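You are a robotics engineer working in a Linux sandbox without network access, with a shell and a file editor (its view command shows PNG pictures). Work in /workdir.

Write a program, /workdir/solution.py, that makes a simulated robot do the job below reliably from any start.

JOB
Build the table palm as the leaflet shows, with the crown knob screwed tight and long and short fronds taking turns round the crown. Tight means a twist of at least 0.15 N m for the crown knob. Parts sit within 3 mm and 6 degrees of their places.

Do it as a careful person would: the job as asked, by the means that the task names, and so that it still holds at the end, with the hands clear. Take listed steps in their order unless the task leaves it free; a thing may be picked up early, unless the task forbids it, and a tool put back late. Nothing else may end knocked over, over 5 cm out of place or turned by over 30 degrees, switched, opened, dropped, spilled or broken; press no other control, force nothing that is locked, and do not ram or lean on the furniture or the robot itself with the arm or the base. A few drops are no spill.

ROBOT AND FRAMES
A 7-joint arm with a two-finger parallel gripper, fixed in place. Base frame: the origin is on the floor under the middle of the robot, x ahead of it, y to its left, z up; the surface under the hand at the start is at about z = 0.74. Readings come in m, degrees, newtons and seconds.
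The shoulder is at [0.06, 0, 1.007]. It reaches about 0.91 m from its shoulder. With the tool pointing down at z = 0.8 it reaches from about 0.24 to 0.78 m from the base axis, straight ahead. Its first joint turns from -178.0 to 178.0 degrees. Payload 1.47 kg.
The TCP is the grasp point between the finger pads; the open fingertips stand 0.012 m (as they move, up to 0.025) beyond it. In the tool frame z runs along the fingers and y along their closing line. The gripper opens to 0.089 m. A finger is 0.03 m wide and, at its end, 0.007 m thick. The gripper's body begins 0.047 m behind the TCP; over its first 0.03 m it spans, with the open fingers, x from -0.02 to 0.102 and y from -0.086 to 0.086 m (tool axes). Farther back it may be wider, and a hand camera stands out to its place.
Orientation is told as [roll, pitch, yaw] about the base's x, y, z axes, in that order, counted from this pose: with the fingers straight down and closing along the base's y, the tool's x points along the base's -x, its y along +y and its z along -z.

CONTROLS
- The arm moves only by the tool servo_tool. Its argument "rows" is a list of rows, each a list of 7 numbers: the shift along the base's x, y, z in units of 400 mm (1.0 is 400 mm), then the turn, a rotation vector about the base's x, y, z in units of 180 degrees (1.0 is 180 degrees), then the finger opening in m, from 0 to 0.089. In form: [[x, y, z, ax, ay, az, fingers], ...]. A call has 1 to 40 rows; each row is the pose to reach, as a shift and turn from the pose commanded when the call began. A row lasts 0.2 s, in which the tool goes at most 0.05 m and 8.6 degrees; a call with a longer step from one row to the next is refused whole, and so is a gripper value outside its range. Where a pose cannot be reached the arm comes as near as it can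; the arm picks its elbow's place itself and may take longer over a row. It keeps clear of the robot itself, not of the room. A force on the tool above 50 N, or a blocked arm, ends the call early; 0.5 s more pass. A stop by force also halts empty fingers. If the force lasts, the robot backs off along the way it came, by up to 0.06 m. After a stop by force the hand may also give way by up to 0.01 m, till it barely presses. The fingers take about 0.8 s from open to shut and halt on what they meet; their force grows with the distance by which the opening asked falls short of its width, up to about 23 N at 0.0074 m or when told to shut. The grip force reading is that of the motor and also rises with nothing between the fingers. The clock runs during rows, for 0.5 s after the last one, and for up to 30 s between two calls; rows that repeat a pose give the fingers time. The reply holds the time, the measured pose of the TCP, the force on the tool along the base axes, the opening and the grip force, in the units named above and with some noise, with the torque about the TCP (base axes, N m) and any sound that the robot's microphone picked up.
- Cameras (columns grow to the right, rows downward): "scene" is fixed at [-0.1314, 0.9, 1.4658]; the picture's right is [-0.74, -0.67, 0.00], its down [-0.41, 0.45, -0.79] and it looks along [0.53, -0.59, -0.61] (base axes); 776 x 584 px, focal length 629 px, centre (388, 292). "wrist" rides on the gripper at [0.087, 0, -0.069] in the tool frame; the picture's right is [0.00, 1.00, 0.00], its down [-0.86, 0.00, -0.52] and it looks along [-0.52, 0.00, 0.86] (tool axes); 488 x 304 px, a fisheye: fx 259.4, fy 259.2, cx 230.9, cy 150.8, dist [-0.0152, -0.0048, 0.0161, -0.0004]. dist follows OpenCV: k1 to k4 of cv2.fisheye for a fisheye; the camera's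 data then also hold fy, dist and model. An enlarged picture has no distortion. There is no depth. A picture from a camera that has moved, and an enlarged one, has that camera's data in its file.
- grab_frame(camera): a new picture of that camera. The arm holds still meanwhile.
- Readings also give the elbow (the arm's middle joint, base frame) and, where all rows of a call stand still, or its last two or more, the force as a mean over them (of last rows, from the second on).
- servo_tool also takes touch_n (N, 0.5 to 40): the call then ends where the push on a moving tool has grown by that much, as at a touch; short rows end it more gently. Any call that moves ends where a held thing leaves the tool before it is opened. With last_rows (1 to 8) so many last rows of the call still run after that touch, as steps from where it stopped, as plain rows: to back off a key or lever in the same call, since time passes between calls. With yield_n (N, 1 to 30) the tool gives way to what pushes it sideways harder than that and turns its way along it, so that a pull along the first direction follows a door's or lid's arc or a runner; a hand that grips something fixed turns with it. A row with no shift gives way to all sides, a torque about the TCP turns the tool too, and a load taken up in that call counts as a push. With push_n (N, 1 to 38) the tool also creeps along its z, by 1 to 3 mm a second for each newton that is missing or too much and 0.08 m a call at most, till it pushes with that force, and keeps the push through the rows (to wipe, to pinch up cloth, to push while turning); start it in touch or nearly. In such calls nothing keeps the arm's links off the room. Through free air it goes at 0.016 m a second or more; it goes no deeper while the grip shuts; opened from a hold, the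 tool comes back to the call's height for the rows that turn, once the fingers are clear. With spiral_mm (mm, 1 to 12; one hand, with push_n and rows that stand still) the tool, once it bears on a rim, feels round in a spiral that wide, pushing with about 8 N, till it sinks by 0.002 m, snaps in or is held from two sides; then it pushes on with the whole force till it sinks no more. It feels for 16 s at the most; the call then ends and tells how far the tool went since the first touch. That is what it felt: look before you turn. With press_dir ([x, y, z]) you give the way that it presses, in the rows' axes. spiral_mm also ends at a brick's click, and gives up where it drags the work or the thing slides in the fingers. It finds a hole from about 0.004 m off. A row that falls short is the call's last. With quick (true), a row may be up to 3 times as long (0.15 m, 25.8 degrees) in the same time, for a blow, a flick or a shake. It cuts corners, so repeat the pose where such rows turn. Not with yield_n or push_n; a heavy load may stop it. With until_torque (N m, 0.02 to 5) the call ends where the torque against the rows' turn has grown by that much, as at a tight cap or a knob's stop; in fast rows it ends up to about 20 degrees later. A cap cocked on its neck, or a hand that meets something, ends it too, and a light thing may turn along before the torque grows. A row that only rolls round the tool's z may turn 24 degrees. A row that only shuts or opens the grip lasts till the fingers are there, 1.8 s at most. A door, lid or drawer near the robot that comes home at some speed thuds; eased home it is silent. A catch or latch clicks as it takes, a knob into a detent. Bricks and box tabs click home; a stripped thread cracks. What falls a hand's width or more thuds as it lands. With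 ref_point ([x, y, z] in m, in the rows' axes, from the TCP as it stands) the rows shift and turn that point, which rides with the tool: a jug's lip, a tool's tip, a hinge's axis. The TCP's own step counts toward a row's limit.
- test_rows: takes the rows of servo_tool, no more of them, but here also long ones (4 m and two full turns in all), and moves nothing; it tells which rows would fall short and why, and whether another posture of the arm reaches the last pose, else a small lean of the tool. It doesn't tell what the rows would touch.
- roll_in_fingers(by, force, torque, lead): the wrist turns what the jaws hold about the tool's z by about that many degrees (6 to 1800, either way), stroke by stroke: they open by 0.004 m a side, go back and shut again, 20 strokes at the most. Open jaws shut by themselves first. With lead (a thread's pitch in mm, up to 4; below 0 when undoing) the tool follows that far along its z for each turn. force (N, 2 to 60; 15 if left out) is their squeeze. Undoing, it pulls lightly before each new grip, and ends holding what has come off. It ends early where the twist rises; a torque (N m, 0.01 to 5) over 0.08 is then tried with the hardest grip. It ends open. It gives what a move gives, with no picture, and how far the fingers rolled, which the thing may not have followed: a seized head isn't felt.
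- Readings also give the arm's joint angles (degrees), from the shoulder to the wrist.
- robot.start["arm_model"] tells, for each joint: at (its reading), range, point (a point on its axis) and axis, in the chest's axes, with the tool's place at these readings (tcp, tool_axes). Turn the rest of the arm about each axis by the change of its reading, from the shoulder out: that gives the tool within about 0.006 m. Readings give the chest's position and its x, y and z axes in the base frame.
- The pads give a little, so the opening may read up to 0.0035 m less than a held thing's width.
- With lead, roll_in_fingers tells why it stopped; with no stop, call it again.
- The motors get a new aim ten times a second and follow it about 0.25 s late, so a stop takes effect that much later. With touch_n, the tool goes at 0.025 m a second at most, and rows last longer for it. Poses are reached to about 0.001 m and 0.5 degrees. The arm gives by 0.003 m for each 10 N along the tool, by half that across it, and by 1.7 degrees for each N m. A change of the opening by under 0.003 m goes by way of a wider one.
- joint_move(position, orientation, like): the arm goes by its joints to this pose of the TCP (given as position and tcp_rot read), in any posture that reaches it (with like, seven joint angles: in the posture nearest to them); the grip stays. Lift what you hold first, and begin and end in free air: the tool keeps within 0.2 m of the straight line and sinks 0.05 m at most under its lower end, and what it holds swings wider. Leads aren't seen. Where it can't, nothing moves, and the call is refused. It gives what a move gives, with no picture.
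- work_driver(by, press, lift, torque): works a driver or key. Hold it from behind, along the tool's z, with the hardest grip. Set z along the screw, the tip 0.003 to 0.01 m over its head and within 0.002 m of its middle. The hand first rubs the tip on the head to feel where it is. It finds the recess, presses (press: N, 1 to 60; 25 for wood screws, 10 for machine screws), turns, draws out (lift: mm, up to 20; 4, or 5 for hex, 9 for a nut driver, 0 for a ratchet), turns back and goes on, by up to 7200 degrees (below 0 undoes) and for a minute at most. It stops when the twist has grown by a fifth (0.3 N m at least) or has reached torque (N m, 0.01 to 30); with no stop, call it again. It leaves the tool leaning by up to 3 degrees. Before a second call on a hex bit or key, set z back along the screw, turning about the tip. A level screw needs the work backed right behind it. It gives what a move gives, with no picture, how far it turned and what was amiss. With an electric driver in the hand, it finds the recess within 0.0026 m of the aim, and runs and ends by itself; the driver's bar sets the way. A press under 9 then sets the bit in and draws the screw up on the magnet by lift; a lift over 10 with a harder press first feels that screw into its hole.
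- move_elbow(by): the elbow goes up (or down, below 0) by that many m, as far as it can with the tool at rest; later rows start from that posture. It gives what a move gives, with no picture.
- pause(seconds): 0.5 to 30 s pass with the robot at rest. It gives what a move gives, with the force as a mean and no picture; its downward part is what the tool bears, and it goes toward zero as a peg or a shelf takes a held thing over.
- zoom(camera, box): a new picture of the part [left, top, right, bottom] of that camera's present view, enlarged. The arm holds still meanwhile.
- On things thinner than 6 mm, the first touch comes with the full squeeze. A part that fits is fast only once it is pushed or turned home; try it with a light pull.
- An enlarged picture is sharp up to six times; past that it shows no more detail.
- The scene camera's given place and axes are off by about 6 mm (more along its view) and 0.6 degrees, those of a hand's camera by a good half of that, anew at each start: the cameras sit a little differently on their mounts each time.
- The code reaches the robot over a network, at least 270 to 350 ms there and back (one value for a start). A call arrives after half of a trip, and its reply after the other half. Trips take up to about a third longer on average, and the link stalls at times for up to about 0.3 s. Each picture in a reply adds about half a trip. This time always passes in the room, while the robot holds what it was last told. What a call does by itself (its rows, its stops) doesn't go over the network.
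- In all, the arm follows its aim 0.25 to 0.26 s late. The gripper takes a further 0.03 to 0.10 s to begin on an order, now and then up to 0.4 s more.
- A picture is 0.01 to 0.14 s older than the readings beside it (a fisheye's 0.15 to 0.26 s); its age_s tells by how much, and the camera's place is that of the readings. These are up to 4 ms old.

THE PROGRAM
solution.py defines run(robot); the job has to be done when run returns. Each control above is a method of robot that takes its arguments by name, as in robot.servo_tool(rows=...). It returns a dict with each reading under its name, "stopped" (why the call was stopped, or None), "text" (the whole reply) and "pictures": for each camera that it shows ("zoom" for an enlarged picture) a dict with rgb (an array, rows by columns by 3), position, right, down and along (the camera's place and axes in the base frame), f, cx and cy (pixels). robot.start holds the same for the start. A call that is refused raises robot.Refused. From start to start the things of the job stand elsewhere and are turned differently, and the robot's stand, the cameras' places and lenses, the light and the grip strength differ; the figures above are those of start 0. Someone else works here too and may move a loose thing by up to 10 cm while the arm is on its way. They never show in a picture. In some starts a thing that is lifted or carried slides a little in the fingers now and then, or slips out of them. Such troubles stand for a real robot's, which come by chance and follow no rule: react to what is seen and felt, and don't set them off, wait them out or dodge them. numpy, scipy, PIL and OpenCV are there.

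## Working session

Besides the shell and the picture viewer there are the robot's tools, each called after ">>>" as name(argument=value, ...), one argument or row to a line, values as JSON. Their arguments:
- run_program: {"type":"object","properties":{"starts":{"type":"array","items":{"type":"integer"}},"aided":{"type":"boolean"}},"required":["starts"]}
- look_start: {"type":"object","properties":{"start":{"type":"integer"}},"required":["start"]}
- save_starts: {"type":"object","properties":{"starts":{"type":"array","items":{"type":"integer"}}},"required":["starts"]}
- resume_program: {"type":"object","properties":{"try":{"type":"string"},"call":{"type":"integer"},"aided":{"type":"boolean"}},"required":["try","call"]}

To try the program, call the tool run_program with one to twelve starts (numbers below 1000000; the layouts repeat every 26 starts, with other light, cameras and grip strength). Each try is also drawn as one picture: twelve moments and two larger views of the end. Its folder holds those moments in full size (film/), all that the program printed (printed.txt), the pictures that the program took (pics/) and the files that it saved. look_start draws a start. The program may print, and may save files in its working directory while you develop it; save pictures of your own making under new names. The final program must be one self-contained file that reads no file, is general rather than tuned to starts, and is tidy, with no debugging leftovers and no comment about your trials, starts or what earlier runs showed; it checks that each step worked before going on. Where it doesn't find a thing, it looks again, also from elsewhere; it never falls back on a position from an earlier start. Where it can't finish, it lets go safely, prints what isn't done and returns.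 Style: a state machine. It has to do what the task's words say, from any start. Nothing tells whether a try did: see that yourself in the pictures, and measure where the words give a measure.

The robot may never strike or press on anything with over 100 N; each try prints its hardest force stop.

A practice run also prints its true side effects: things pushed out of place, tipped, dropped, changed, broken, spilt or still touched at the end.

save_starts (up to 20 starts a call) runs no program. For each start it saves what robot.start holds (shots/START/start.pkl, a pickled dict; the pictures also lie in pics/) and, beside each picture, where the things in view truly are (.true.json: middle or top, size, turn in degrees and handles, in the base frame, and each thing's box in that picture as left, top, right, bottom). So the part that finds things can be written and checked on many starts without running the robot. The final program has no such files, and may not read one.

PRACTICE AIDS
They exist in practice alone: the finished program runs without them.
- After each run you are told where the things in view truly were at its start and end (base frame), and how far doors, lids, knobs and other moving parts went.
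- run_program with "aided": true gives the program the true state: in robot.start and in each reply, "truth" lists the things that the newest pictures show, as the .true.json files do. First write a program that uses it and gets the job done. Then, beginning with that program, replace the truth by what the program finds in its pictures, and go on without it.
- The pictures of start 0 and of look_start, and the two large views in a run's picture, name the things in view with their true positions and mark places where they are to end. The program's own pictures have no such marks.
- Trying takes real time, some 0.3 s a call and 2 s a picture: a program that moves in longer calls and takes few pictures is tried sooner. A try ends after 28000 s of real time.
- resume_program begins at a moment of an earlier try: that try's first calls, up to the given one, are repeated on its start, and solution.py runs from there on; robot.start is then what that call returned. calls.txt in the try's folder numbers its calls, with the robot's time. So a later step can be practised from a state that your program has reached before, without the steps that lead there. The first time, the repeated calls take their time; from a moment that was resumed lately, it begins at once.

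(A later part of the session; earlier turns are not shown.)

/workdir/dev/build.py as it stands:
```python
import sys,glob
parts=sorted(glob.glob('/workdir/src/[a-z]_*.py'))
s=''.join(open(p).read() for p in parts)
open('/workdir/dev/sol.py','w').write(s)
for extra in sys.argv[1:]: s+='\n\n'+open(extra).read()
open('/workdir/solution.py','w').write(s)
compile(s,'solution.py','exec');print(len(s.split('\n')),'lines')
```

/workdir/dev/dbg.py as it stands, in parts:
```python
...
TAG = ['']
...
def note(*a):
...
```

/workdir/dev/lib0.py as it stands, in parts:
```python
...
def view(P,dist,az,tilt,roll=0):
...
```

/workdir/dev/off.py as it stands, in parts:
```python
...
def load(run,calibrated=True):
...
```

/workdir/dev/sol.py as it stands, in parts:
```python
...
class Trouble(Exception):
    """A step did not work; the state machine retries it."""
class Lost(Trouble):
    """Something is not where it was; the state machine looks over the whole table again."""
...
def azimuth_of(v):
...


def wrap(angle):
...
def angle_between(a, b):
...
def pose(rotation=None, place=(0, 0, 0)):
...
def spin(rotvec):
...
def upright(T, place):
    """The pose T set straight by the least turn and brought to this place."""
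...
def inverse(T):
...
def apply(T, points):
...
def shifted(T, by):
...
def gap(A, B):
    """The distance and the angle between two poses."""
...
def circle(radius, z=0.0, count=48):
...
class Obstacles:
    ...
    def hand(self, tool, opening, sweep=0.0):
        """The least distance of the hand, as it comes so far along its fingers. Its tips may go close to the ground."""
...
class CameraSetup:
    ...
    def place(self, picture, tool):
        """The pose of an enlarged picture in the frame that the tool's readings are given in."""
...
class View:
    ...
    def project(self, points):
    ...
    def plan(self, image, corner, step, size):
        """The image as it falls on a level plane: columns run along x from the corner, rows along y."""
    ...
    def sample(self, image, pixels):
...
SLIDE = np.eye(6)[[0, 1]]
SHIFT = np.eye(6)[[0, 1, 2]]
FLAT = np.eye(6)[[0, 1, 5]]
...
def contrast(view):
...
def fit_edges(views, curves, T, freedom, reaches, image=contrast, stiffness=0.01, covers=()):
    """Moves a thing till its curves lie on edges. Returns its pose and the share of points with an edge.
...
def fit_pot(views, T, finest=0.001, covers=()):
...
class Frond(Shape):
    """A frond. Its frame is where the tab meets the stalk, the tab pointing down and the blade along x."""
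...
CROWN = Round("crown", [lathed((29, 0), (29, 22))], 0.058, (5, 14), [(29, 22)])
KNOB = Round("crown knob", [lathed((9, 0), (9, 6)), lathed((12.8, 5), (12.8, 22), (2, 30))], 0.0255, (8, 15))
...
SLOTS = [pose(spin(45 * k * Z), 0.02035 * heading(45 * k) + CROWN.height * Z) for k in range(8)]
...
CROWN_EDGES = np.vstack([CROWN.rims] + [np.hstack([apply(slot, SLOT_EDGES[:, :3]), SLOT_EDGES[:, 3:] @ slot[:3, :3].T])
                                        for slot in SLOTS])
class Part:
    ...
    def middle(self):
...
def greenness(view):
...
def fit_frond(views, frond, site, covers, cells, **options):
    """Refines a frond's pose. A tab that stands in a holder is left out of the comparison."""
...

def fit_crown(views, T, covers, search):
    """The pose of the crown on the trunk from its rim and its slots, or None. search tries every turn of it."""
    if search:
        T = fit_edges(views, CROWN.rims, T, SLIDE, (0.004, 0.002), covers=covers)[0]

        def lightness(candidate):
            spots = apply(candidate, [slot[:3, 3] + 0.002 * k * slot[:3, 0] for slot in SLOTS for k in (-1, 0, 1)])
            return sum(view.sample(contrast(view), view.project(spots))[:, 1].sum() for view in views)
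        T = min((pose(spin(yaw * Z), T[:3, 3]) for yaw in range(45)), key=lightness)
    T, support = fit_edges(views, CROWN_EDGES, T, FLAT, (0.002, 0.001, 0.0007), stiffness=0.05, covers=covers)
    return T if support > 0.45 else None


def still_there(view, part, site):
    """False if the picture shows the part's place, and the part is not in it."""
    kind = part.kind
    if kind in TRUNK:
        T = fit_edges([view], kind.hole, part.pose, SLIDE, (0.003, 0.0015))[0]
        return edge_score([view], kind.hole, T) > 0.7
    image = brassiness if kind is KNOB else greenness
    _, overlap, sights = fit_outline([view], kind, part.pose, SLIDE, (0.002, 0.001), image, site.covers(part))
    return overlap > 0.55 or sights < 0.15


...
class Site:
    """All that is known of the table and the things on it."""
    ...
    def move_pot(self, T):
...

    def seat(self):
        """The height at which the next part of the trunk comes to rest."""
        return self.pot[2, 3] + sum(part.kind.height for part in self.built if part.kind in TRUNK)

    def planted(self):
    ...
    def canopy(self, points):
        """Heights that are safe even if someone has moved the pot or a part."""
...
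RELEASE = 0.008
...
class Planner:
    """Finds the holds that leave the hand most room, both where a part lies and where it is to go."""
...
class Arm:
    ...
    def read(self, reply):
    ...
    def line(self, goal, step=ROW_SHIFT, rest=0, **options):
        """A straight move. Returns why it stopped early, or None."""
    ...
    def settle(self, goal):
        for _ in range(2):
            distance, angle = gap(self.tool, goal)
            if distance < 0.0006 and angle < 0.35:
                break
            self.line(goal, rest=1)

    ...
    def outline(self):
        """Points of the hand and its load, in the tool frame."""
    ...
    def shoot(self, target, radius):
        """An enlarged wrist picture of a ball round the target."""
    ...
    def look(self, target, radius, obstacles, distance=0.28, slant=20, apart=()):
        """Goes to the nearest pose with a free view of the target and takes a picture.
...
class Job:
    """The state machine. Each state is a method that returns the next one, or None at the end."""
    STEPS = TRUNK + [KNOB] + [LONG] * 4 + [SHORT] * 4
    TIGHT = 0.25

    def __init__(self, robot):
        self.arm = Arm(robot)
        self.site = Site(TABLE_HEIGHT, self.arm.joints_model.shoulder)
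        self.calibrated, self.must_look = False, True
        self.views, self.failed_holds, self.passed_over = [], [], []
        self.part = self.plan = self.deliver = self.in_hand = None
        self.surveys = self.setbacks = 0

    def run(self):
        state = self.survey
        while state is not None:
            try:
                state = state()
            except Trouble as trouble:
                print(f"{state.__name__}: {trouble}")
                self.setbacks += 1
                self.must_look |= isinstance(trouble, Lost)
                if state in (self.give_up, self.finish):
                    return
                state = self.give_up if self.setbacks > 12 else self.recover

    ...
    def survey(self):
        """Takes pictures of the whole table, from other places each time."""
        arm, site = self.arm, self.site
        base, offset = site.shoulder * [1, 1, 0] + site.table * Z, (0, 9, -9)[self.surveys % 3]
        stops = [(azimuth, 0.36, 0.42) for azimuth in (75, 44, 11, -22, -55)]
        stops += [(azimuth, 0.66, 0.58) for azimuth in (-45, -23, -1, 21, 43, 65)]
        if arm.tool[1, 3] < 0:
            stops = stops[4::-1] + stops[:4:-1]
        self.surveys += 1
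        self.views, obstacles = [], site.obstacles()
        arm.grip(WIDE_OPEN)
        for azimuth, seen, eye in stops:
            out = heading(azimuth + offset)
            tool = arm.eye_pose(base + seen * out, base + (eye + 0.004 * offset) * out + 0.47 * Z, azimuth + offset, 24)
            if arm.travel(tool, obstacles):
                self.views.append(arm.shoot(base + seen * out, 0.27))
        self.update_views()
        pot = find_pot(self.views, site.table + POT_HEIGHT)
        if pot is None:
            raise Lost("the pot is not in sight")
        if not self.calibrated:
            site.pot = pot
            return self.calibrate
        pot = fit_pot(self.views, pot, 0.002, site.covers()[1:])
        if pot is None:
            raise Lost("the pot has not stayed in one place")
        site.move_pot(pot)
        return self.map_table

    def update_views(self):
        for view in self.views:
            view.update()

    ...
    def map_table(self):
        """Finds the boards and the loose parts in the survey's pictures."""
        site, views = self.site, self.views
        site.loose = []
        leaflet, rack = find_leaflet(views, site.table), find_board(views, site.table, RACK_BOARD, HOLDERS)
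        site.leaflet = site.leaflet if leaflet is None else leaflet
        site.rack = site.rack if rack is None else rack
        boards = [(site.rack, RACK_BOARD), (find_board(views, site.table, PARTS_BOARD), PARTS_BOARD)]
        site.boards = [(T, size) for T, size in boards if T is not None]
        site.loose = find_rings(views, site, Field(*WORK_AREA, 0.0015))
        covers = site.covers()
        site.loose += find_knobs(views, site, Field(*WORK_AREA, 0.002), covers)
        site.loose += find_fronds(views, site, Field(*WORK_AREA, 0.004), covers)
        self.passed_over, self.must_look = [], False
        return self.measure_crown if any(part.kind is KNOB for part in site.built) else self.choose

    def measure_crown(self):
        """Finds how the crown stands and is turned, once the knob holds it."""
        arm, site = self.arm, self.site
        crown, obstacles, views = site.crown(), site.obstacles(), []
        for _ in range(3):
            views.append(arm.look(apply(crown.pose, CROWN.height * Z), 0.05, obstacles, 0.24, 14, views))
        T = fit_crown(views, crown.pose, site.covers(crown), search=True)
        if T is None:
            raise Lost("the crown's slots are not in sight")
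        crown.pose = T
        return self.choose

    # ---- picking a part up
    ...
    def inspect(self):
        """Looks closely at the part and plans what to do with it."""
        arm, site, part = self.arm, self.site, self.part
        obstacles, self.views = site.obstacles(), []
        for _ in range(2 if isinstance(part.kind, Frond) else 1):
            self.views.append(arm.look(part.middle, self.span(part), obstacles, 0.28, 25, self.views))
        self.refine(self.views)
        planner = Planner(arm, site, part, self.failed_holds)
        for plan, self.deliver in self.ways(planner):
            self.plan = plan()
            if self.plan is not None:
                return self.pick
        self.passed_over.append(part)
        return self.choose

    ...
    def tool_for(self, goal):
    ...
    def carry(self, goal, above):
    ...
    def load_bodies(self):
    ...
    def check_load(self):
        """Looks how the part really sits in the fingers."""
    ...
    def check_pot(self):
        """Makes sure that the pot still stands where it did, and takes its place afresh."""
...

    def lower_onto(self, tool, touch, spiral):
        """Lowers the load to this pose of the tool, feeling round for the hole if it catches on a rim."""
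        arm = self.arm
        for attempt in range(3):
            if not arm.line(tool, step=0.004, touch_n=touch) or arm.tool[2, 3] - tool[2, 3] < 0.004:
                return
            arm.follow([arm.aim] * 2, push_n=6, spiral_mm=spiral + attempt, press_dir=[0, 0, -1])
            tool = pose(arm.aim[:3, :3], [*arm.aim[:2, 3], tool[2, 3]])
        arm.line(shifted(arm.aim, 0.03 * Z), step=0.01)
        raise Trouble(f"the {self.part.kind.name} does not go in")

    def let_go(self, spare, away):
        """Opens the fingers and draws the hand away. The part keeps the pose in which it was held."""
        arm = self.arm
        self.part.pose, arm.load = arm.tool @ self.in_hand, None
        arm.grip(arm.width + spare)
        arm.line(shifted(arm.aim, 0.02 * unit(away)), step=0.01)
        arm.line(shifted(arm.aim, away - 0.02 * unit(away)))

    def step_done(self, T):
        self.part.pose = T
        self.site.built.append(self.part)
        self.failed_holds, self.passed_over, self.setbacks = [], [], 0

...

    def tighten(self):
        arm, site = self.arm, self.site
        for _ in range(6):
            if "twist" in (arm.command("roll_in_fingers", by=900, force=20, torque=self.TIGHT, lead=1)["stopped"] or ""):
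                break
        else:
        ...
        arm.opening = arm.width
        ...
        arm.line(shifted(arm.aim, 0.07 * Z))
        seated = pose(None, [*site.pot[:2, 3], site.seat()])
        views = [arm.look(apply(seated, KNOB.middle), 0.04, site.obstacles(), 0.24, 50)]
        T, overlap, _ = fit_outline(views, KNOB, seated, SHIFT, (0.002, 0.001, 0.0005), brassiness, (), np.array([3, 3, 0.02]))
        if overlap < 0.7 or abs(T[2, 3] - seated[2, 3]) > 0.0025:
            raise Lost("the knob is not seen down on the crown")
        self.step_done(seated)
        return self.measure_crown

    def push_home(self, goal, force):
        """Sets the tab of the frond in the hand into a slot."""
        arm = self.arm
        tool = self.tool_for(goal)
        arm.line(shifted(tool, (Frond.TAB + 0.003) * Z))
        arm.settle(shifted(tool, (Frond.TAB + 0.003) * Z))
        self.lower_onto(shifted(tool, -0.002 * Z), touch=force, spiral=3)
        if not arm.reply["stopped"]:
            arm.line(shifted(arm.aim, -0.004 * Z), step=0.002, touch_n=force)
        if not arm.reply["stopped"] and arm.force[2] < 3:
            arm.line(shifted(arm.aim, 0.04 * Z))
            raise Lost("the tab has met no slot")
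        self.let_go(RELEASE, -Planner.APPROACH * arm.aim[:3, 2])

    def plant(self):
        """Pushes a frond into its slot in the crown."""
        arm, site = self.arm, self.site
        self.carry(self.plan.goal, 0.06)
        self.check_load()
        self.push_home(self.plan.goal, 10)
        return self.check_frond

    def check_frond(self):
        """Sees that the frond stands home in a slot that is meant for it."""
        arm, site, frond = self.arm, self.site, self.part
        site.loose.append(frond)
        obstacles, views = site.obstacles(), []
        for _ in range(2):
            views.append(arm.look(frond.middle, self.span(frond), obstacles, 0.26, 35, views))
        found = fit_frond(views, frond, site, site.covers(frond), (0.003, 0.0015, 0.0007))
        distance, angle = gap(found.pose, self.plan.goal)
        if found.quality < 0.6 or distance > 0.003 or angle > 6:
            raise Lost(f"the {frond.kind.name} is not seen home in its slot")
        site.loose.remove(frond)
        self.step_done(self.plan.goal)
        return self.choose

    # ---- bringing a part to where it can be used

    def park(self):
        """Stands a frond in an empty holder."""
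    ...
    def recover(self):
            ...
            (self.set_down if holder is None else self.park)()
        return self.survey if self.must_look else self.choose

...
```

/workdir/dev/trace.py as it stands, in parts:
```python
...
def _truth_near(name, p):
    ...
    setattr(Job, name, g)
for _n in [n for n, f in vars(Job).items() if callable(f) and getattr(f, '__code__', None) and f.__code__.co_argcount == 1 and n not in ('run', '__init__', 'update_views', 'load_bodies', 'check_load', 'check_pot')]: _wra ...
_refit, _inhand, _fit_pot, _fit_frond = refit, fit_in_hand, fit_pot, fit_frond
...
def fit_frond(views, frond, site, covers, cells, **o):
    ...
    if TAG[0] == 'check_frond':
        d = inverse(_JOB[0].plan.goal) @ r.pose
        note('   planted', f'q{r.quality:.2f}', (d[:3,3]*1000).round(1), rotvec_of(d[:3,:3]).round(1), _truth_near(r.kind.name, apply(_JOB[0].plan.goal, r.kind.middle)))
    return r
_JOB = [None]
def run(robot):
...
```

```bash
cd /workdir; cp -r src /tmp/src_013; python - <<'EOF'
import re
def sub(path, old, new, count=1):
    s=open(path).read()
    assert old in s, (path, old[:60])
    open(path,'w').write(s.replace(old,new,count))
J='src/i_job.py'
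sub(J,'''    TIGHT = 0.25
''','''    TIGHT = 0.25
    PATIENCE = 12
''')
sub(J,"self.setbacks > 12","self.setbacks > self.PATIENCE")
sub(J,"self.part = self.plan = self.deliver = self.in_hand = None","self.part = self.plan = self.deliver = self.in_hand = self.doubted = None")
sub(J,'''        pot = fit_pot(self.views, pot, 0.002, site.covers()[1:])
        if pot is None:
            raise Lost("the pot has not stayed in one place")
        site.move_pot(pot)
        return self.map_table
''','''        site.move_pot(pot)
        pot = fit_pot(self.views, pot, 0.002, site.covers()[1:])
        if pot is not None:
            site.move_pot(pot)
        return self.map_table
''')
sub(J,'''        self.passed_over, self.must_look = [], False
        return''','''        if self.doubted is not None:
            kind = self.doubted.kind
            if sum(part.kind is kind for part in site.loose + site.built) > self.STEPS.count(kind):
                site.built.remove(self.doubted)
        self.passed_over, self.must_look, self.doubted = [], False, None
        return''')
sub(J,'''        T = fit_crown(views, crown.pose, site.covers(crown), search=True)
        if T is None:
            raise Lost("the crown's slots are not in sight")
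        crown.pose = T
        return self.choose
''','''        site.move_crown(guess_crown(views, site))
        T = fit_crown(views, site)
        if T is None:
            raise Lost("the crown's slots are not in sight")
        site.move_crown(T)
        return self.choose
''')
sub(J,"for _ in range(2 if isinstance(part.kind, Frond) else 1):","for _ in range(2):")
s=open(J).read()
a=s.index("    def lower_onto(");b=s.index("    def let_go(")
s=s[:a]+'''    def press_down(self, tool, touch):
        """Lowers the load towards this pose of the tool. True if it comes to bear on something."""
        arm = self.arm
        for _ in range(6):
            height = arm.tool[2, 3]
            if not arm.line(tool, step=0.004, touch_n=touch):
                return False
            if height - arm.tool[2, 3] < 0.001:
                break
        return True

    def lower_onto(self, goal, depth, entered, touch):
        """Lowers the load from the goal by the depth, trying all round till it has entered by so much."""
        arm = self.arm
        for offset in np.vstack([np.zeros(3), circle(0.002, count=6), circle(0.004, count=8)]):
            tool = shifted(self.tool_for(goal), offset)
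            arm.line(shifted(tool, 0.004 * Z))
            arm.settle(shifted(tool, 0.004 * Z))
            if not self.press_down(shifted(tool, -depth * Z), touch):
                return False
            if tool[2, 3] - arm.tool[2, 3] > entered:
                return True
            arm.line(shifted(arm.aim, (tool[2, 3] + 0.004 - arm.aim[2, 3]) * Z))
        arm.line(shifted(arm.aim, 0.03 * Z))
        raise Lost(f"the {self.part.kind.name} does not go in")

'''+s[b:]
a=s.index("    def step_done(");b=s.index("    def tighten(")
s=s[:a]+'''    def step_done(self, T, seen):
        """Counts the part as built in. One that is not seen there counts only if it is not found on the table."""
        self.part.pose = T
        self.site.built.append(self.part)
        if not seen:
            self.doubted = self.part
            raise Lost(f"the {self.part.kind.name} is not seen in its place")
        self.failed_holds, self.passed_over, self.setbacks = [], [], 0

    # ---- the steps of the leaflet

    def hold_over_rod(self):
        """Brings the part over the rod and returns the pose in which it stands upright on the rod's tip."""
        self.carry(self.plan.goal, 0.025)
        self.check_pot()
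        self.check_load()
        return upright(self.arm.tool @ self.in_hand, self.site.pot[:3, 3] + Site.ROD_LENGTH * Z)

    def thread(self):
        """Leads a part of the trunk down the rod, as far as the hand has room."""
        arm, site = self.arm, self.site
        goal, obstacles = self.hold_over_rod(), site.obstacles()
        depth = next((depth for depth in np.arange(goal[2, 3] - site.seat(), 0, -0.002)
                      if obstacles.hand(shifted(self.tool_for(goal), -depth * Z), arm.width) > 0.005), 0.03)
        self.lower_onto(goal, depth, Site.STUD_LENGTH + 0.006, touch=6)
        self.let_go(0.014, (depth + 0.045) * Z)
        return self.check_trunk

    def check_trunk(self):
        """Sees that the part has come to rest on the one before."""
        arm, site, part = self.arm, self.site, self.part
        part.pose, views, seen = upright(part.pose, [*site.pot[:2, 3], site.seat()]), [], False
        while not seen and len(views) < 3:
            views.append(arm.look(part.middle, 0.11, site.obstacles(), 0.28, 16, views))
            pot = fit_pot(views[-1:], site.pot, covers=site.covers()[1:] + part.bodies)
            if pot is not None:
                site.move_pot(pot)
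                part.pose[:2, 3] = pot[:2, 3]
                seen = on_trunk(views[-1], part)
        self.step_done(part.pose, seen)
        return self.choose

    def screw(self):
        """Sets the knob on the stud."""
        self.lower_onto(self.hold_over_rod(), 0.010, 0.003, touch=3)
        self.part.pose, self.arm.load = self.arm.tool @ self.in_hand, None
        return self.tighten

'''+s[b:]
s=s.replace('''        if overlap < 0.7 or abs(T[2, 3] - seated[2, 3]) > 0.0025:
            raise Lost("the knob is not seen down on the crown")
        self.step_done(seated)
''','''        self.step_done(seated, overlap > 0.7 and abs(T[2, 3] - seated[2, 3]) < 0.0025)
''')
a=s.index("    def push_home(");b=s.index("    # ---- bringing a part")
s=s[:a]+'''    def push_home(self, goal, force):
        """Sets the tab of the frond in the hand into a slot."""
        arm = self.arm
        if not self.lower_onto(shifted(goal, Frond.TAB * Z), Frond.TAB + 0.006, 0.005, touch=3):
            arm.line(shifted(arm.aim, 0.04 * Z))
            raise Lost("the tab has met no slot")
        self.press_down(shifted(arm.aim, (self.tool_for(goal)[2, 3] - arm.aim[2, 3] - 0.006) * Z), force)
        self.let_go(RELEASE, -Planner.APPROACH * arm.aim[:3, 2])

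    def plant(self):
        """Pushes a frond into its slot in the crown, after a look from beside it that the palm is still there."""
        arm, site, goal = self.arm, self.site, self.plan.goal
        points = apply(self.tool_for(goal), arm.outline())
        above = (site.canopy(points) - points[:, 2]).max() + 0.005
        aside = goal[:3, 1] * np.sign(goal[:3, 1] @ (site.shoulder - goal[:3, 3]))
        self.carry(shifted(goal, 0.08 * aside), above)
        if not palm_still_there(arm.shoot(site.crown().middle, 0.09), site, self.load_bodies()):
            raise Lost("the palm is not where it was")
        self.carry(goal, above)
        self.check_load()
        self.push_home(goal, 10)
        return self.check_frond

    def check_frond(self):
        """Sees that the frond stands home in its slot, and takes it again if it stands there otherwise."""
        arm, site, frond = self.arm, self.site, self.part
        slot = inverse(site.crown().pose) @ self.plan.goal
        site.loose.append(frond)
        obstacles, views = site.obstacles(), []
        for _ in range(2):
            views.append(arm.look(apply(frond.pose, 0.03 * X), 0.1, obstacles, 0.26, 25, views))
        T = fit_crown(views, site)
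        if T is not None:
            site.move_crown(T)
        found = fit_frond(views, frond, site, site.covers(frond), (0.003, 0.0015, 0.0007))
        distance, angle = gap(found.pose, site.crown().pose @ slot)
        if found.quality > 0.6 and (distance > 0.003 or angle > 6):
            frond.pose = found.pose
            raise Trouble(f"the {frond.kind.name} is not home in its slot")
        site.loose.remove(frond)
        self.step_done(site.crown().pose @ slot, found.quality > 0.6)
        return self.choose

'''+s[b:]
open(J,'w').write(s)

E='src/e_parts.py'
s=open(E).read()
a=s.index("def fit_crown(");b=s.index("def still_there(")
s=s[:a]+'''def guess_crown(views, site):
    """The crown's pose to a degree or so, from its rim, its dark slots and the fronds that stand in it."""
    crown = site.crown()
    T = fit_edges(views, CROWN.rims, crown.pose, SLIDE, (0.004, 0.002), covers=site.covers(crown))[0]
    slots = [slot[:3, 3] + 0.002 * k * slot[:3, 0] for slot in SLOTS for k in (-1, 0, 1)]
    blades = [apply(inverse(crown.pose) @ frond.pose, frond.kind.blade_marks) for frond in site.planted()]

    def score(candidate):
        return sum(sum(view.sample(greenness(view), view.project(apply(candidate, marks))).mean() for marks in blades)
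                   - view.sample(contrast(view), view.project(apply(candidate, slots)))[:, 1].mean() for view in views)
    return max((pose(spin((azimuth_of(T[:3, 0]) + turn) * Z), T[:3, 3]) for turn in range(-44, 45)), key=score)


def fit_crown(views, site, covers=()):
    """The pose of the crown on the trunk from its rim and its slots, or None."""
    crown = site.crown()
    above = [body for part in site.loose + site.built if part.middle[2] > crown.middle[2] for body in part.bodies]
    T, support = fit_edges(views, CROWN_EDGES, crown.pose, FLAT, (0.002, 0.001, 0.0007), stiffness=0.05,
                           covers=above + list(covers))
    return T if support > 0.45 else None


def palm_still_there(view, site, covers):
    """Whether the crown, the knob or the pot is seen in its place."""
    knob = next(part for part in site.built if part.kind is KNOB)
    fronds = [body for frond in site.planted() for body in frond.bodies] + covers
    return (fit_crown([view], site, covers) is not None
            or fit_outline([view], KNOB, knob.pose, SLIDE, (0.002, 0.001), brassiness, fronds)[1] > 0.55
            or fit_pot([view], site.pot, covers=site.covers()[1:] + covers) is not None)


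'''+s[b:]
open(E,'w').write(s)
sub('src/f_site.py','''    def seat(self):''','''    def move_crown(self, T):
        """The pot and all that is built go along with the crown."""
        move = T @ inverse(self.crown().pose)
        self.pot = move @ self.pot
        for part in self.built:
            part.pose = move @ part.pose

    def seat(self):''')
EOF
python - <<'EOF'
s=open('/workdir/dev/trace.py').read()
s=s.replace("'check_load', 'check_pot')]","'check_load', 'check_pot', 'hold_over_rod')]")
s=s.replace("_JOB = [None]","""_fit_crown, _on_trunk, _psthere, _fit_outline = fit_crown, on_trunk, palm_still_there, fit_outline
def fit_crown(views, site, covers=()):
    r = _fit_crown(views, site, covers); c = site.crown()
    note('   crownfit', None if r is None else (((r[:3,3]-c.pose[:3,3])*1000).round(1), round(wrap(azimuth_of(r[:3,0])-azimuth_of(c.pose[:3,0])),1), _truth_near('slotted', apply(r, c.kind.middle)), 'my yaw', round(azimuth_of(r[:3,0]),1))); return r
def on_trunk(view, part):
    r = _on_trunk(view, part); note('   on_trunk', r, round(angle_between(view.eye-part.middle, Z)), _truth_near(part.kind.name, part.middle)); return r
def fit_outline(views, shape, T, *a, **k):
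    r = _fit_outline(views, shape, T, *a, **k)
    if shape is KNOB and TAG[0] in ('tighten', 'plant', 'check_knob'): note('   knobfit', ((r[0][:3,3]-T[:3,3])*1000).round(1), round(r[1],2), round(r[2],2), _truth_near('knob', apply(r[0], KNOB.middle)))
    return r
_press = Job.press_down
def _logged_press(self, tool, touch):
    r = _press(self, tool, touch); T = self.arm.tool @ self.in_hand
    note('   press', touch, r, 'part at', (T[:3,3]*1000).round(1), 'off', ((self.arm.tool[:3,3]-tool[:3,3])*1000).round(1), 'F', self.arm.force); return r
Job.press_down = _logged_press
_print = print
def print(*a, **k):
    if 'file' in k: _print(*a, **k)
    elif a[0].startswith('Not done'): note(*a)
Job.PATIENCE = 4
_JOB = [None]""")
open('/workdir/dev/trace.py','w').write(s)
EOF
python dev/build.py dev/dbg.py dev/trace.py; python -m pyflakes dev/sol.py 2>&1 | head; cat runs/013_start9/printed.txt | head -5; python -c "
import pickle;s=pickle.load(open('runs/013_start9/start.pkl','rb'));print(s['truth'][:2]);print([t['name'] for t in s['truth']])"
```

```text
2179 lines
python3.13: No module named pyflakes
pick: the trunk foot has been moved
check_trunk: the trunk section is not seen on the trunk
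pick: the trunk section has been moved
check_trunk: the trunk section is not seen on the trunk
inspect: the trunk section is not where it was
[{'name': 'weighted palm pot', 'centre': [0.665, 0.182, 0.851], 'size': [0.152, 0.152, 0.222], 'yaw': -38.0, 'tilt': 0, 'foot_top_z': [0.74, 0.962]}, {'name': 'trunk foot', 'centre': [0.523, 0.378, 0.761], 'size': [0.054, 0.051, 0.026], 'yaw': -170.0, 'tilt': 0, 'foot_top_z': [0.748, 0.774]}]
['weighted palm pot', 'trunk foot', 'trunk section', 'trunk section', 'trunk section', 'trunk section', 'coconut ring', 'slotted crown', 'long frond', 'short frond', 'long frond', 'short frond', 'long frond', 'short frond', 'long frond', 'short frond']
```

```bash
cd /workdir; cat > dev/ed.py <<'EOF'
def sub(path, old, new, count=1):
    path='/workdir/src/'+path if '/' not in path else path
    s=open(path).read()
    assert old in s, (path, old[:70])
    open(path,'w').write(s.replace(old,new,count))
def between(path, first, last, new):
    path='/workdir/src/'+path if '/' not in path else path
    s=open(path).read();a=s.index(first);b=s.index(last,a)
    open(path,'w').write(s[:a]+new+s[b:])
EOF
cat > dev/lint.py <<'EOF'
import ast,builtins,sys,re,symtable
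src=open('/workdir/dev/sol.py').read();t=ast.parse(src)
top=symtable.symtable(src,'s','exec');defined={s.get_name() for s in top.get_symbols() if s.is_assigned() or s.is_imported() or s.is_namespace()}|set(dir(builtins))
def walk(tab):
    for s in tab.get_symbols():
        if s.is_global() and s.is_referenced() and s.get_name() not in defined: print('undefined',s.get_name(),tab.get_name())
        if tab.get_type()=='function' and s.is_local() and not s.is_referenced() and not s.is_parameter() and s.get_name()!='_' and not any(s.get_name() in [q.get_name() for q in c.get_symbols()] for c in tab.get_children()): print('unused local',s.get_name(),tab.get_name())
    for c in tab.get_children(): walk(c)
walk(top)
names=[n.name for n in ast.walk(t) if isinstance(n,(ast.FunctionDef,ast.ClassDef))]+[s.get_name() for s in top.get_symbols() if s.is_assigned()]
for n in set(names):
    if len(re.findall(r'\b'+n+r'\b',src))<2 and not n.startswith('__'): print('unused',n)
attrs={n.attr for n in ast.walk(t) if isinstance(n,ast.Attribute) and isinstance(n.ctx,ast.Store)}|set(names)|{x.id for c in ast.walk(t) if isinstance(c,ast.ClassDef) for a in c.body if isinstance(a,ast.Assign) for x in ast.walk(a.targets[0]) if isinstance(x,ast.Name)}
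for n in ast.walk(t):
    if isinstance(n,ast.Attribute) and ast.unparse(n.value).split('.')[-1] in('self','arm','site','part','kind','plan','hold','planner','view','frond','crown') and n.attr not in attrs: print('no attr',ast.unparse(n),n.lineno)
print('long lines',[i+1 for i,l in enumerate(src.split('\n')) if len(l)>130])
EOF
PYTHONPATH=dev python - <<'EOF'
from ed import *
J='i_job.py'
between(J,"    def step_done(","    # ---- the steps of the leaflet",'''    def build_in(self, T):
        """Counts the part as built in. Till it is seen there, it counts only if it is not found on the table."""
        self.part.pose, self.doubted = T, self.part
        self.site.built.append(self.part)

    def confirm(self, seen):
        if not seen:
            raise Lost(f"the {self.part.kind.name} is not seen in its place")
        self.failed_holds, self.passed_over, self.setbacks, self.doubted = [], [], 0, None

''')
sub(J,'''        self.let_go(0.014, (depth + 0.045) * Z)
''','''        self.let_go(0.014, (depth + 0.045) * Z)
        self.build_in(upright(self.part.pose, [*site.pot[:2, 3], site.seat()]))
''')
between(J,"        arm, site, part = self.arm, self.site, self.part\n        part.pose, views, seen","    def screw(",'''        arm, site, part = self.arm, self.site, self.part
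        views, seen = [], False
        while not seen and len(views) < 3:
            views.append(arm.look(part.middle, 0.11, site.obstacles(), 0.28, 16, views))
            pot = fit_pot(views[-1:], site.pot, covers=site.covers()[1:])
            if pot is not None:
                site.move_pot(pot)
                seen = on_trunk(views[-1], part)
        self.confirm(seen)
        return self.choose

''')
between(J,"        seated = pose(None, [*site.pot[:2, 3], site.seat()])","    def push_home(",'''        self.build_in(pose(None, [*site.pot[:2, 3], site.seat()]))
        return self.check_knob

    def check_knob(self):
        """Sees that the knob has gone down onto the crown."""
        arm, site, knob = self.arm, self.site, self.part
        views = [arm.look(knob.middle, 0.04, site.obstacles(), 0.24, 50)]
        T, overlap, _ = fit_outline(views, KNOB, knob.pose, SHIFT, (0.002, 0.001, 0.0005), brassiness, (), np.array([3, 3, 0.02]))
        self.confirm(overlap > 0.7 and abs(T[2, 3] - knob.pose[2, 3]) < 0.0025)
        return self.measure_crown

''')
sub(J,'''        self.push_home(goal, 10)
''','''        self.push_home(goal, 10)
        self.build_in(goal)
''')
between(J,"        slot = inverse(site.crown().pose) @ self.plan.goal","    # ---- bringing a part",'''        obstacles, views = site.obstacles(), []
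        for _ in range(2):
            views.append(arm.look(apply(frond.pose, 0.03 * X), 0.1, obstacles, 0.26, 25, views))
        T = fit_crown(views, site)
        if T is not None:
            site.move_crown(T)
        found = fit_frond(views, frond, site, site.covers(frond), (0.003, 0.0015, 0.0007))
        distance, angle = gap(found.pose, frond.pose)
        if found.quality > 0.6 and (distance > 0.003 or angle > 6):
            site.built.remove(frond)
            site.loose.append(found)
            self.doubted = None
            raise Trouble(f"the {frond.kind.name} is not home in its slot")
        self.confirm(found.quality > 0.6)
        return self.choose

''')
sub(J,"return self.survey if self.must_look else self.choose","return self.survey if self.must_look or self.doubted else self.choose")
sub('/workdir/dev/trace.py',"d = inverse(_JOB[0].plan.goal) @ r.pose","d = inverse(frond.pose) @ r.pose")
EOF
python dev/build.py dev/dbg.py dev/trace.py; python dev/lint.py
```

```text
2185 lines
unused local moved misses
unused local points bodies
unused local moved misses
unused local gravel balance
unused local paper find_leaflet
unused local levels find_leaflet
unused local light find_board
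unused local slope find_board
unused local rise __init__
unused local girth __init__
unused local masks guess_fronds
unused local tree find_fronds
unused local taken free_slots
unused local block obstacles
unused local taken to_park
unused local blade to_park
unused local shoulder free_places
unused local arm park
unused HOLDER_EDGES
unused UPRIGHT
long lines [619, 1333]
```

>>> run_program(
  starts=[1,3,4,8,11],
  aided=true,
)

```text
start 1: the program ran to its end; ended at 1443 s after 804 calls; force stops 0; side effects: none; picture: runs/014_start1/film.png
truly, at the start (base frame, m): weighted palm pot middle [0.639, 0.137, 0.851], turned -112.0 degrees; trunk foot middle [0.569, 0.37, 0.761], turned 113.0 degrees; trunk section middle [0.633, 0.459, 0.753], turned 127.0 degrees; trunk section middle [0.494, 0.596, 0.753], turned 72.0 degrees; trunk section middle [0.345, 0.44, 0.753], turned 54.0 degrees; trunk section middle [0.575, 0.583, 0.753], turned -106.0 degrees; coconut ring middle [0.351, 0.534, 0.748], turned -97.0 degrees; slotted crown middle [0.446, 0.504, 0.759], turned 6.0 degrees; long frond middle [0.418, 0.169, 0.757], turned 165.0 degrees; short frond middle [0.557, -0.098, 0.794], turned 1.0 degrees; long frond middle [0.43, -0.165, 0.775], turned 1.0 degrees; short frond middle [0.417, -0.1, 0.794], turned 1.0 degrees; long frond middle [0.568, -0.279, 0.757], turned -13.0 degrees; short frond middle [0.556, -0.033, 0.794], turned 1.0 degrees; long frond middle [0.431, -0.23, 0.775], turned 1.0 degrees; short frond middle [0.558, -0.163, 0.794], turned 1.0 degrees
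truly, at the end (base frame, m): weighted palm pot middle [0.639, 0.137, 0.851], turned -112.0 degrees; trunk foot middle [0.639, 0.137, 0.791], turned 96.0 degrees; trunk section middle [0.639, 0.137, 0.817], turned 118.0 degrees; trunk section middle [0.639, 0.137, 0.898], turned 74.0 degrees; trunk section middle [0.639, 0.137, 0.844], turned 46.0 degrees; trunk section middle [0.639, 0.138, 0.871], turned -100.0 degrees; coconut ring middle [0.639, 0.137, 0.92], turned -101.0 degrees; slotted crown middle [0.639, 0.138, 0.939], turned 5.0 degrees; long frond middle [0.557, 0.13, 0.96], turned -175.0 degrees; short frond middle [0.559, -0.097, 0.794], turned 1.0 degrees; long frond middle [0.721, 0.145, 0.96], turned 5.0 degrees; short frond middle [0.419, -0.099, 0.794], turned 1.0 degrees; long frond middle [0.646, 0.056, 0.96], turned -85.0 degrees; short frond middle [0.559, -0.034, 0.794], turned 1.0 degrees; long frond middle [0.632, 0.219, 0.96], turned 95.0 degrees; short frond middle [0.56, -0.162, 0.794], turned 1.0 degrees

start 3: the program ran to its end; ended at 1855 s after 1046 calls; force stops 0; side effects: none; picture: runs/014_start3/film.png
truly, at the start (base frame, m): weighted palm pot middle [0.636, 0.201, 0.851], turned 85.0 degrees; trunk foot middle [0.333, 0.57, 0.753], turned -115.0 degrees; trunk section middle [0.616, 0.564, 0.753], turned 113.0 degrees; trunk section middle [0.613, 0.329, 0.753], turned -17.0 degrees; trunk section middle [0.371, 0.257, 0.753], turned 173.0 degrees; trunk section middle [0.421, 0.577, 0.761], turned -79.0 degrees; coconut ring middle [0.322, 0.481, 0.748], turned 43.0 degrees; slotted crown middle [0.544, 0.586, 0.759], turned 9.0 degrees; long frond middle [0.423, 0.009, 0.775], turned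 4.0 degrees; short frond middle [0.385, 0.129, 0.749], turned 130.0 degrees; long frond middle [0.433, -0.121, 0.775], turned 4.0 degrees; short frond middle [0.415, -0.057, 0.794], turned 4.0 degrees; long frond middle [0.577, -0.175, 0.775], turned 4.0 degrees; short frond middle [0.55, 0.019, 0.794], turned 4.0 degrees; long frond middle [0.438, -0.186, 0.775], turned 4.0 degrees; short frond middle [0.56, -0.111, 0.794], turned 4.0 degrees
truly, at the end (base frame, m): weighted palm pot middle [0.636, 0.201, 0.851], turned 84.0 degrees; trunk foot middle [0.636, 0.2, 0.791], turned -129.0 degrees; trunk section middle [0.636, 0.201, 0.871], turned 106.0 degrees; trunk section middle [0.636, 0.201, 0.817], turned 17.0 degrees; trunk section middle [0.635, 0.201, 0.844], turned 167.0 degrees; trunk section middle [0.636, 0.201, 0.898], turned -81.0 degrees; coconut ring middle [0.636, 0.201, 0.92], turned 42.0 degrees; slotted crown middle [0.636, 0.201, 0.939], turned 6.0 degrees; long frond middle [0.718, 0.21, 0.96], turned 6.0 degrees; short frond middle [0.593, 0.146, 0.979], turned -128.0 degrees; long frond middle [0.646, 0.119, 0.96], turned -84.0 degrees; short frond middle [0.582, 0.245, 0.979], turned 141.0 degrees; long frond middle [0.627, 0.282, 0.96], turned 96.0 degrees; short frond middle [0.679, 0.256, 0.979], turned 51.0 degrees; long frond middle [0.555, 0.191, 0.96], turned -174.0 degrees; short frond middle [0.691, 0.157, 0.979], turned -39.0 degrees

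start 4: the program ran to its end; ended at 2752 s after 1420 calls; force stops 0; side effects: none; picture: runs/014_start4/film.png
truly, at the start (base frame, m): weighted palm pot middle [0.515, 0.033, 0.851], turned 19.0 degrees; trunk foot middle [0.238, 0.204, 0.753], turned -118.0 degrees; trunk section middle [0.296, 0.435, 0.761], turned -77.0 degrees; trunk section middle [0.523, 0.194, 0.753], turned -94.0 degrees; trunk section middle [0.548, 0.335, 0.753], turned 103.0 degrees; trunk section middle [0.287, 0.052, 0.753], turned 135.0 degrees; coconut ring middle [0.392, 0.24, 0.756], turned 143.0 degrees; slotted crown middle [0.411, 0.419, 0.759], turned -143.0 degrees; long frond middle [0.332, -0.122, 0.775], turned 0.0 degrees; short frond middle [0.459, -0.187, 0.794], turned 0.0 degrees; long frond middle [0.332, -0.252, 0.775], turned 0.0 degrees; short frond middle [0.316, -0.376, 0.757], turned -46.0 degrees; long frond middle [0.447, -0.445, 0.757], turned -37.0 degrees; short frond middle [0.459, -0.122, 0.794], turned 0.0 degrees; long frond middle [0.332, -0.317, 0.775], turned 0.0 degrees; short frond middle [0.686, -0.255, 0.749], turned 170.0 degrees
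truly, at the end (base frame, m): weighted palm pot middle [0.516, 0.033, 0.851], turned 19.0 degrees; trunk foot middle [0.516, 0.034, 0.791], turned -114.0 degrees; trunk section middle [0.516, 0.033, 0.898], turned -85.0 degrees; trunk section middle [0.516, 0.033, 0.817], turned -96.0 degrees; trunk section middle [0.516, 0.033, 0.871], turned 118.0 degrees; trunk section middle [0.516, 0.033, 0.844], turned 131.0 degrees; coconut ring middle [0.516, 0.033, 0.92], turned 151.0 degrees; slotted crown middle [0.516, 0.033, 0.939], turned -143.0 degrees; long frond middle [0.597, 0.021, 0.96], turned -8.0 degrees; short frond middle [0.463, -0.187, 0.794], turned 0.0 degrees; long frond middle [0.435, 0.045, 0.96], turned 172.0 degrees; short frond middle [0.317, -0.376, 0.757], turned -47.0 degrees; long frond middle [0.375, 0.287, 0.777], turned 73.0 degrees; short frond middle [0.463, -0.123, 0.794], turned 0.0 degrees; long frond middle [0.528, 0.114, 0.96], turned 82.0 degrees; short frond middle [0.686, -0.255, 0.749], turned 170.0 degrees

start 8: the program ran to its end; ended at 1519 s after 904 calls; force stops 0; side effects: none; picture: runs/014_start8/film.png
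truly, at the start (base frame, m): weighted palm pot middle [0.516, 0.236, 0.851], turned -116.0 degrees; trunk foot middle [0.363, 0.648, 0.761], turned -86.0 degrees; trunk section middle [0.243, 0.528, 0.753], turned 107.0 degrees; trunk section middle [0.355, 0.319, 0.753], turned -116.0 degrees; trunk section middle [0.542, 0.62, 0.753], turned 52.0 degrees; trunk section middle [0.375, 0.38, 0.761], turned 168.0 degrees; coconut ring middle [0.318, 0.506, 0.756], turned 160.0 degrees; slotted crown middle [0.264, 0.637, 0.755], turned -162.0 degrees; long frond middle [0.332, 0.078, 0.775], turned 0.0 degrees; short frond middle [0.459, 0.013, 0.794], turned 0.0 degrees; long frond middle [0.31, 0.199, 0.757], turned 33.0 degrees; short frond middle [0.319, 0.013, 0.794], turned 0.0 degrees; long frond middle [0.548, -0.211, 0.757], turned 179.0 degrees; short frond middle [0.459, 0.078, 0.794], turned 0.0 degrees; long frond middle [0.332, -0.117, 0.775], turned 0.0 degrees; short frond middle [0.358, -0.209, 0.749], turned -109.0 degrees
truly, at the end (base frame, m): weighted palm pot middle [0.516, 0.236, 0.851], turned -117.0 degrees; trunk foot middle [0.516, 0.236, 0.791], turned -84.0 degrees; trunk section middle [0.516, 0.236, 0.898], turned 106.0 degrees; trunk section middle [0.516, 0.235, 0.817], turned -125.0 degrees; trunk section middle [0.516, 0.235, 0.871], turned 53.0 degrees; trunk section middle [0.516, 0.236, 0.844], turned 160.0 degrees; coconut ring middle [0.516, 0.236, 0.92], turned 158.0 degrees; slotted crown middle [0.516, 0.236, 0.939], turned -164.0 degrees; long frond middle [0.539, 0.157, 0.96], turned -74.0 degrees; short frond middle [0.471, 0.013, 0.794], turned -1.0 degrees; long frond middle [0.595, 0.258, 0.96], turned 16.0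 degrees; short frond middle [0.331, 0.016, 0.794], turned -1.0 degrees; long frond middle [0.437, 0.214, 0.96], turned -164.0 degrees; short frond middle [0.443, 0.074, 0.754], turned -1.0 degrees; long frond middle [0.494, 0.315, 0.96], turned 106.0 degrees; short frond middle [0.358, -0.209, 0.749], turned -109.0 degrees

start 11: the program ran to its end; ended at 1455 s after 810 calls; force stops 0; side effects: none; picture: runs/014_start11/film.png
truly, at the start (base frame, m): weighted palm pot middle [0.454, 0.095, 0.851], turned -93.0 degrees; trunk foot middle [0.611, 0.131, 0.753], turned 31.0 degrees; trunk section middle [0.226, 0.304, 0.753], turned 31.0 degrees; trunk section middle [0.245, 0.136, 0.753], turned -34.0 degrees; trunk section middle [0.359, 0.447, 0.761], turned -161.0 degrees; trunk section middle [0.242, 0.234, 0.753], turned 77.0 degrees; coconut ring middle [0.301, 0.542, 0.748], turned -140.0 degrees; slotted crown middle [0.262, 0.429, 0.755], turned -62.0 degrees; long frond middle [0.331, 0.092, 0.757], turned 89.0 degrees; short frond middle [0.493, -0.143, 0.794], turned 0.0 degrees; long frond middle [0.303, -0.2, 0.761], turned 54.0 degrees; short frond middle [0.271, 0.013, 0.749], turned -76.0 degrees; long frond middle [0.591, -0.087, 0.757], turned 97.0 degrees; short frond middle [0.512, -0.381, 0.75], turned -140.0 degrees; long frond middle [0.286, -0.348, 0.761], turned 47.0 degrees; short frond middle [0.493, -0.208, 0.794], turned 0.0 degrees
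truly, at the end (base frame, m): weighted palm pot middle [0.453, 0.089, 0.851], turned -97.0 degrees; trunk foot middle [0.453, 0.089, 0.791], turned 26.0 degrees; trunk section middle [0.453, 0.088, 0.871], turned 42.0 degrees; trunk section middle [0.453, 0.088, 0.817], turned -47.0 degrees; trunk section middle [0.453, 0.088, 0.898], turned -158.0 degrees; trunk section middle [0.453, 0.088, 0.844], turned 81.0 degrees; coconut ring middle [0.453, 0.088, 0.92], turned -144.0 degrees; slotted crown middle [0.453, 0.089, 0.939], turned -65.0 degrees; long frond middle [0.418, 0.163, 0.96], turned 115.0 degrees; short frond middle [0.429, 0.023, 0.979], turned -110.0 degrees; long frond middle [0.527, 0.123, 0.96], turned 25.0 degrees; short frond middle [0.271, 0.013, 0.749], turned -76.0 degrees; long frond middle [0.487, 0.014, 0.96], turned -65.0 degrees; short frond middle [0.501, -0.401, 0.749], turned -161.0 degrees; long frond middle [0.379, 0.054, 0.96], turned -155.0 degrees; short frond middle [0.62, -0.355, 0.75], turned -109.0 degrees
```

```bash
cd /workdir; for s in 1 3 4 8 11; do echo == $s; grep -E "!!|END|Not done|map " runs/014_start$s/notes.txt | cut -c1-150 | sed 's/map \[.*//' ; done
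```

```text
== 1
[64 v19]    
[230 v52] !! check_trunk Lost the trunk section is not seen in its place
[268 v63]    
[303 v71] !! check_trunk Lost the coconut ring is not seen in its place
[341 v82]    
[461 v93] !! screw Lost the crown knob does not go in
[509 v104]    
[771 v143] !! pick Trouble there is no way to the short frond
[777 v145] !! pick Trouble there is no way to the short frond
[785 v147] !! pick Trouble there is no way to the short frond
[791 v149] !! pick Trouble there is no way to the short frond
[803 v152] !! pick Trouble the fingers met something before the short frond
[803 v152] Not done: short frond, short frond, short frond, short frond
[804 v152] END 12 1443.3 cpu 200
== 3
[74 v19]    
[251 v51] !! check_trunk Lost the trunk section is not seen in its place
[293 v62]    
[334 v70] !! check_trunk Lost the coconut ring is not seen in its place
[382 v81]    
[604 v120] !! pick Trouble the fingers met something before the long frond
[689 v130] !! plant Trouble there is no way to where the short frond is to go
[798 v147] !! pick Trouble the fingers met something before the short frond
[812 v150] !! pick Trouble the fingers met something before the short frond
[826 v153] !! pick Trouble the fingers met something before the short frond
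[842 v156] !! pick Trouble the fingers met something before the short frond
[917 v169] !! inspect Lost the short frond is not where it was
[959 v180]    
[1046 v194] END 16 1855.2 cpu 222
== 4
[58 v19]    
[227 v53] !! check_trunk Lost the trunk section is not seen in its place
[261 v64]    
[296 v72] !! check_trunk Lost the coconut ring is not seen in its place
[330 v83]    
[442 v101] !! pick Trouble the fingers met something before the long frond
[454 v104] !! pick Trouble the fingers met something before the long frond
[504 v114] !! pick Trouble the fingers met something before the long frond
[634 v135] !! check_frond Lost the long frond is not seen in its place
[668 v146]    
[972 v191] !! set_down Lost the part has slipped out of the fingers
[1006 v202]    
[1407 v261] !! pick Trouble there is no way to the long frond
[1413 v263] !! pick Trouble there is no way to the long frond
[1419 v265] !! pick Trouble there is no way to the long frond
[1419 v265] Not done: long frond, short frond, short frond, short frond, short frond
[1420 v265] END 11 2751.6 cpu 336
== 8
[66 v19]    
[237 v51] !! check_trunk Lost the trunk section is not seen in its place
[273 v62]    
[307 v70] !! check_trunk Lost the coconut ring is not seen in its place
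[343 v81]    
[464 v106] !! pick Trouble the fingers met something before the long frond
[672 v130] !! pick Trouble the fingers met something before the short frond
[688 v133] !! plant Trouble there is no way to where the short frond is to go
[773 v134] !! park Lost the short frond does not go in
[773 v134] !! recover Lost the short frond does not go in
[849 v144]    
[858 v147] !! measure_crown Lost the crown's slots are not in sight
[892 v158]    
[901 v161] !! measure_crown Lost the crown's slots are not in sight
[901 v161] Not done: short frond, short frond, short frond, short frond
[904 v161] END 12 1519.0 cpu 187
== 11
[76 v19]    
[269 v52] !! check_trunk Lost the trunk section is not seen in its place
[307 v63]    
[437 v86] !! pick Trouble there is no way to the long frond
[451 v89] !! pick Trouble the fingers met something before the long frond
[593 v113] !! pick Trouble the fingers met something before the long frond
[650 v123] !! pick Trouble the fingers met something before the short frond
[662 v126] !! pick Trouble the fingers met something before the short frond
[674 v129] !! pick Trouble the fingers met something before the short frond
[686 v132] !! pick Trouble the fingers met something before the short frond
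[738 v142] !! pick Trouble the fingers met something before the short frond
[752 v145] !! pick Trouble the fingers met something before the short frond
[768 v148] !! pick Trouble the fingers met something before the short frond
[780 v151] !! pick Trouble the fingers met something before the short frond
[803 v155] !! plant Lost the palm is not where it was
[803 v155] Not done: short frond, short frond, short frond
[810 v155] END 13 1455.0 cpu 171
```

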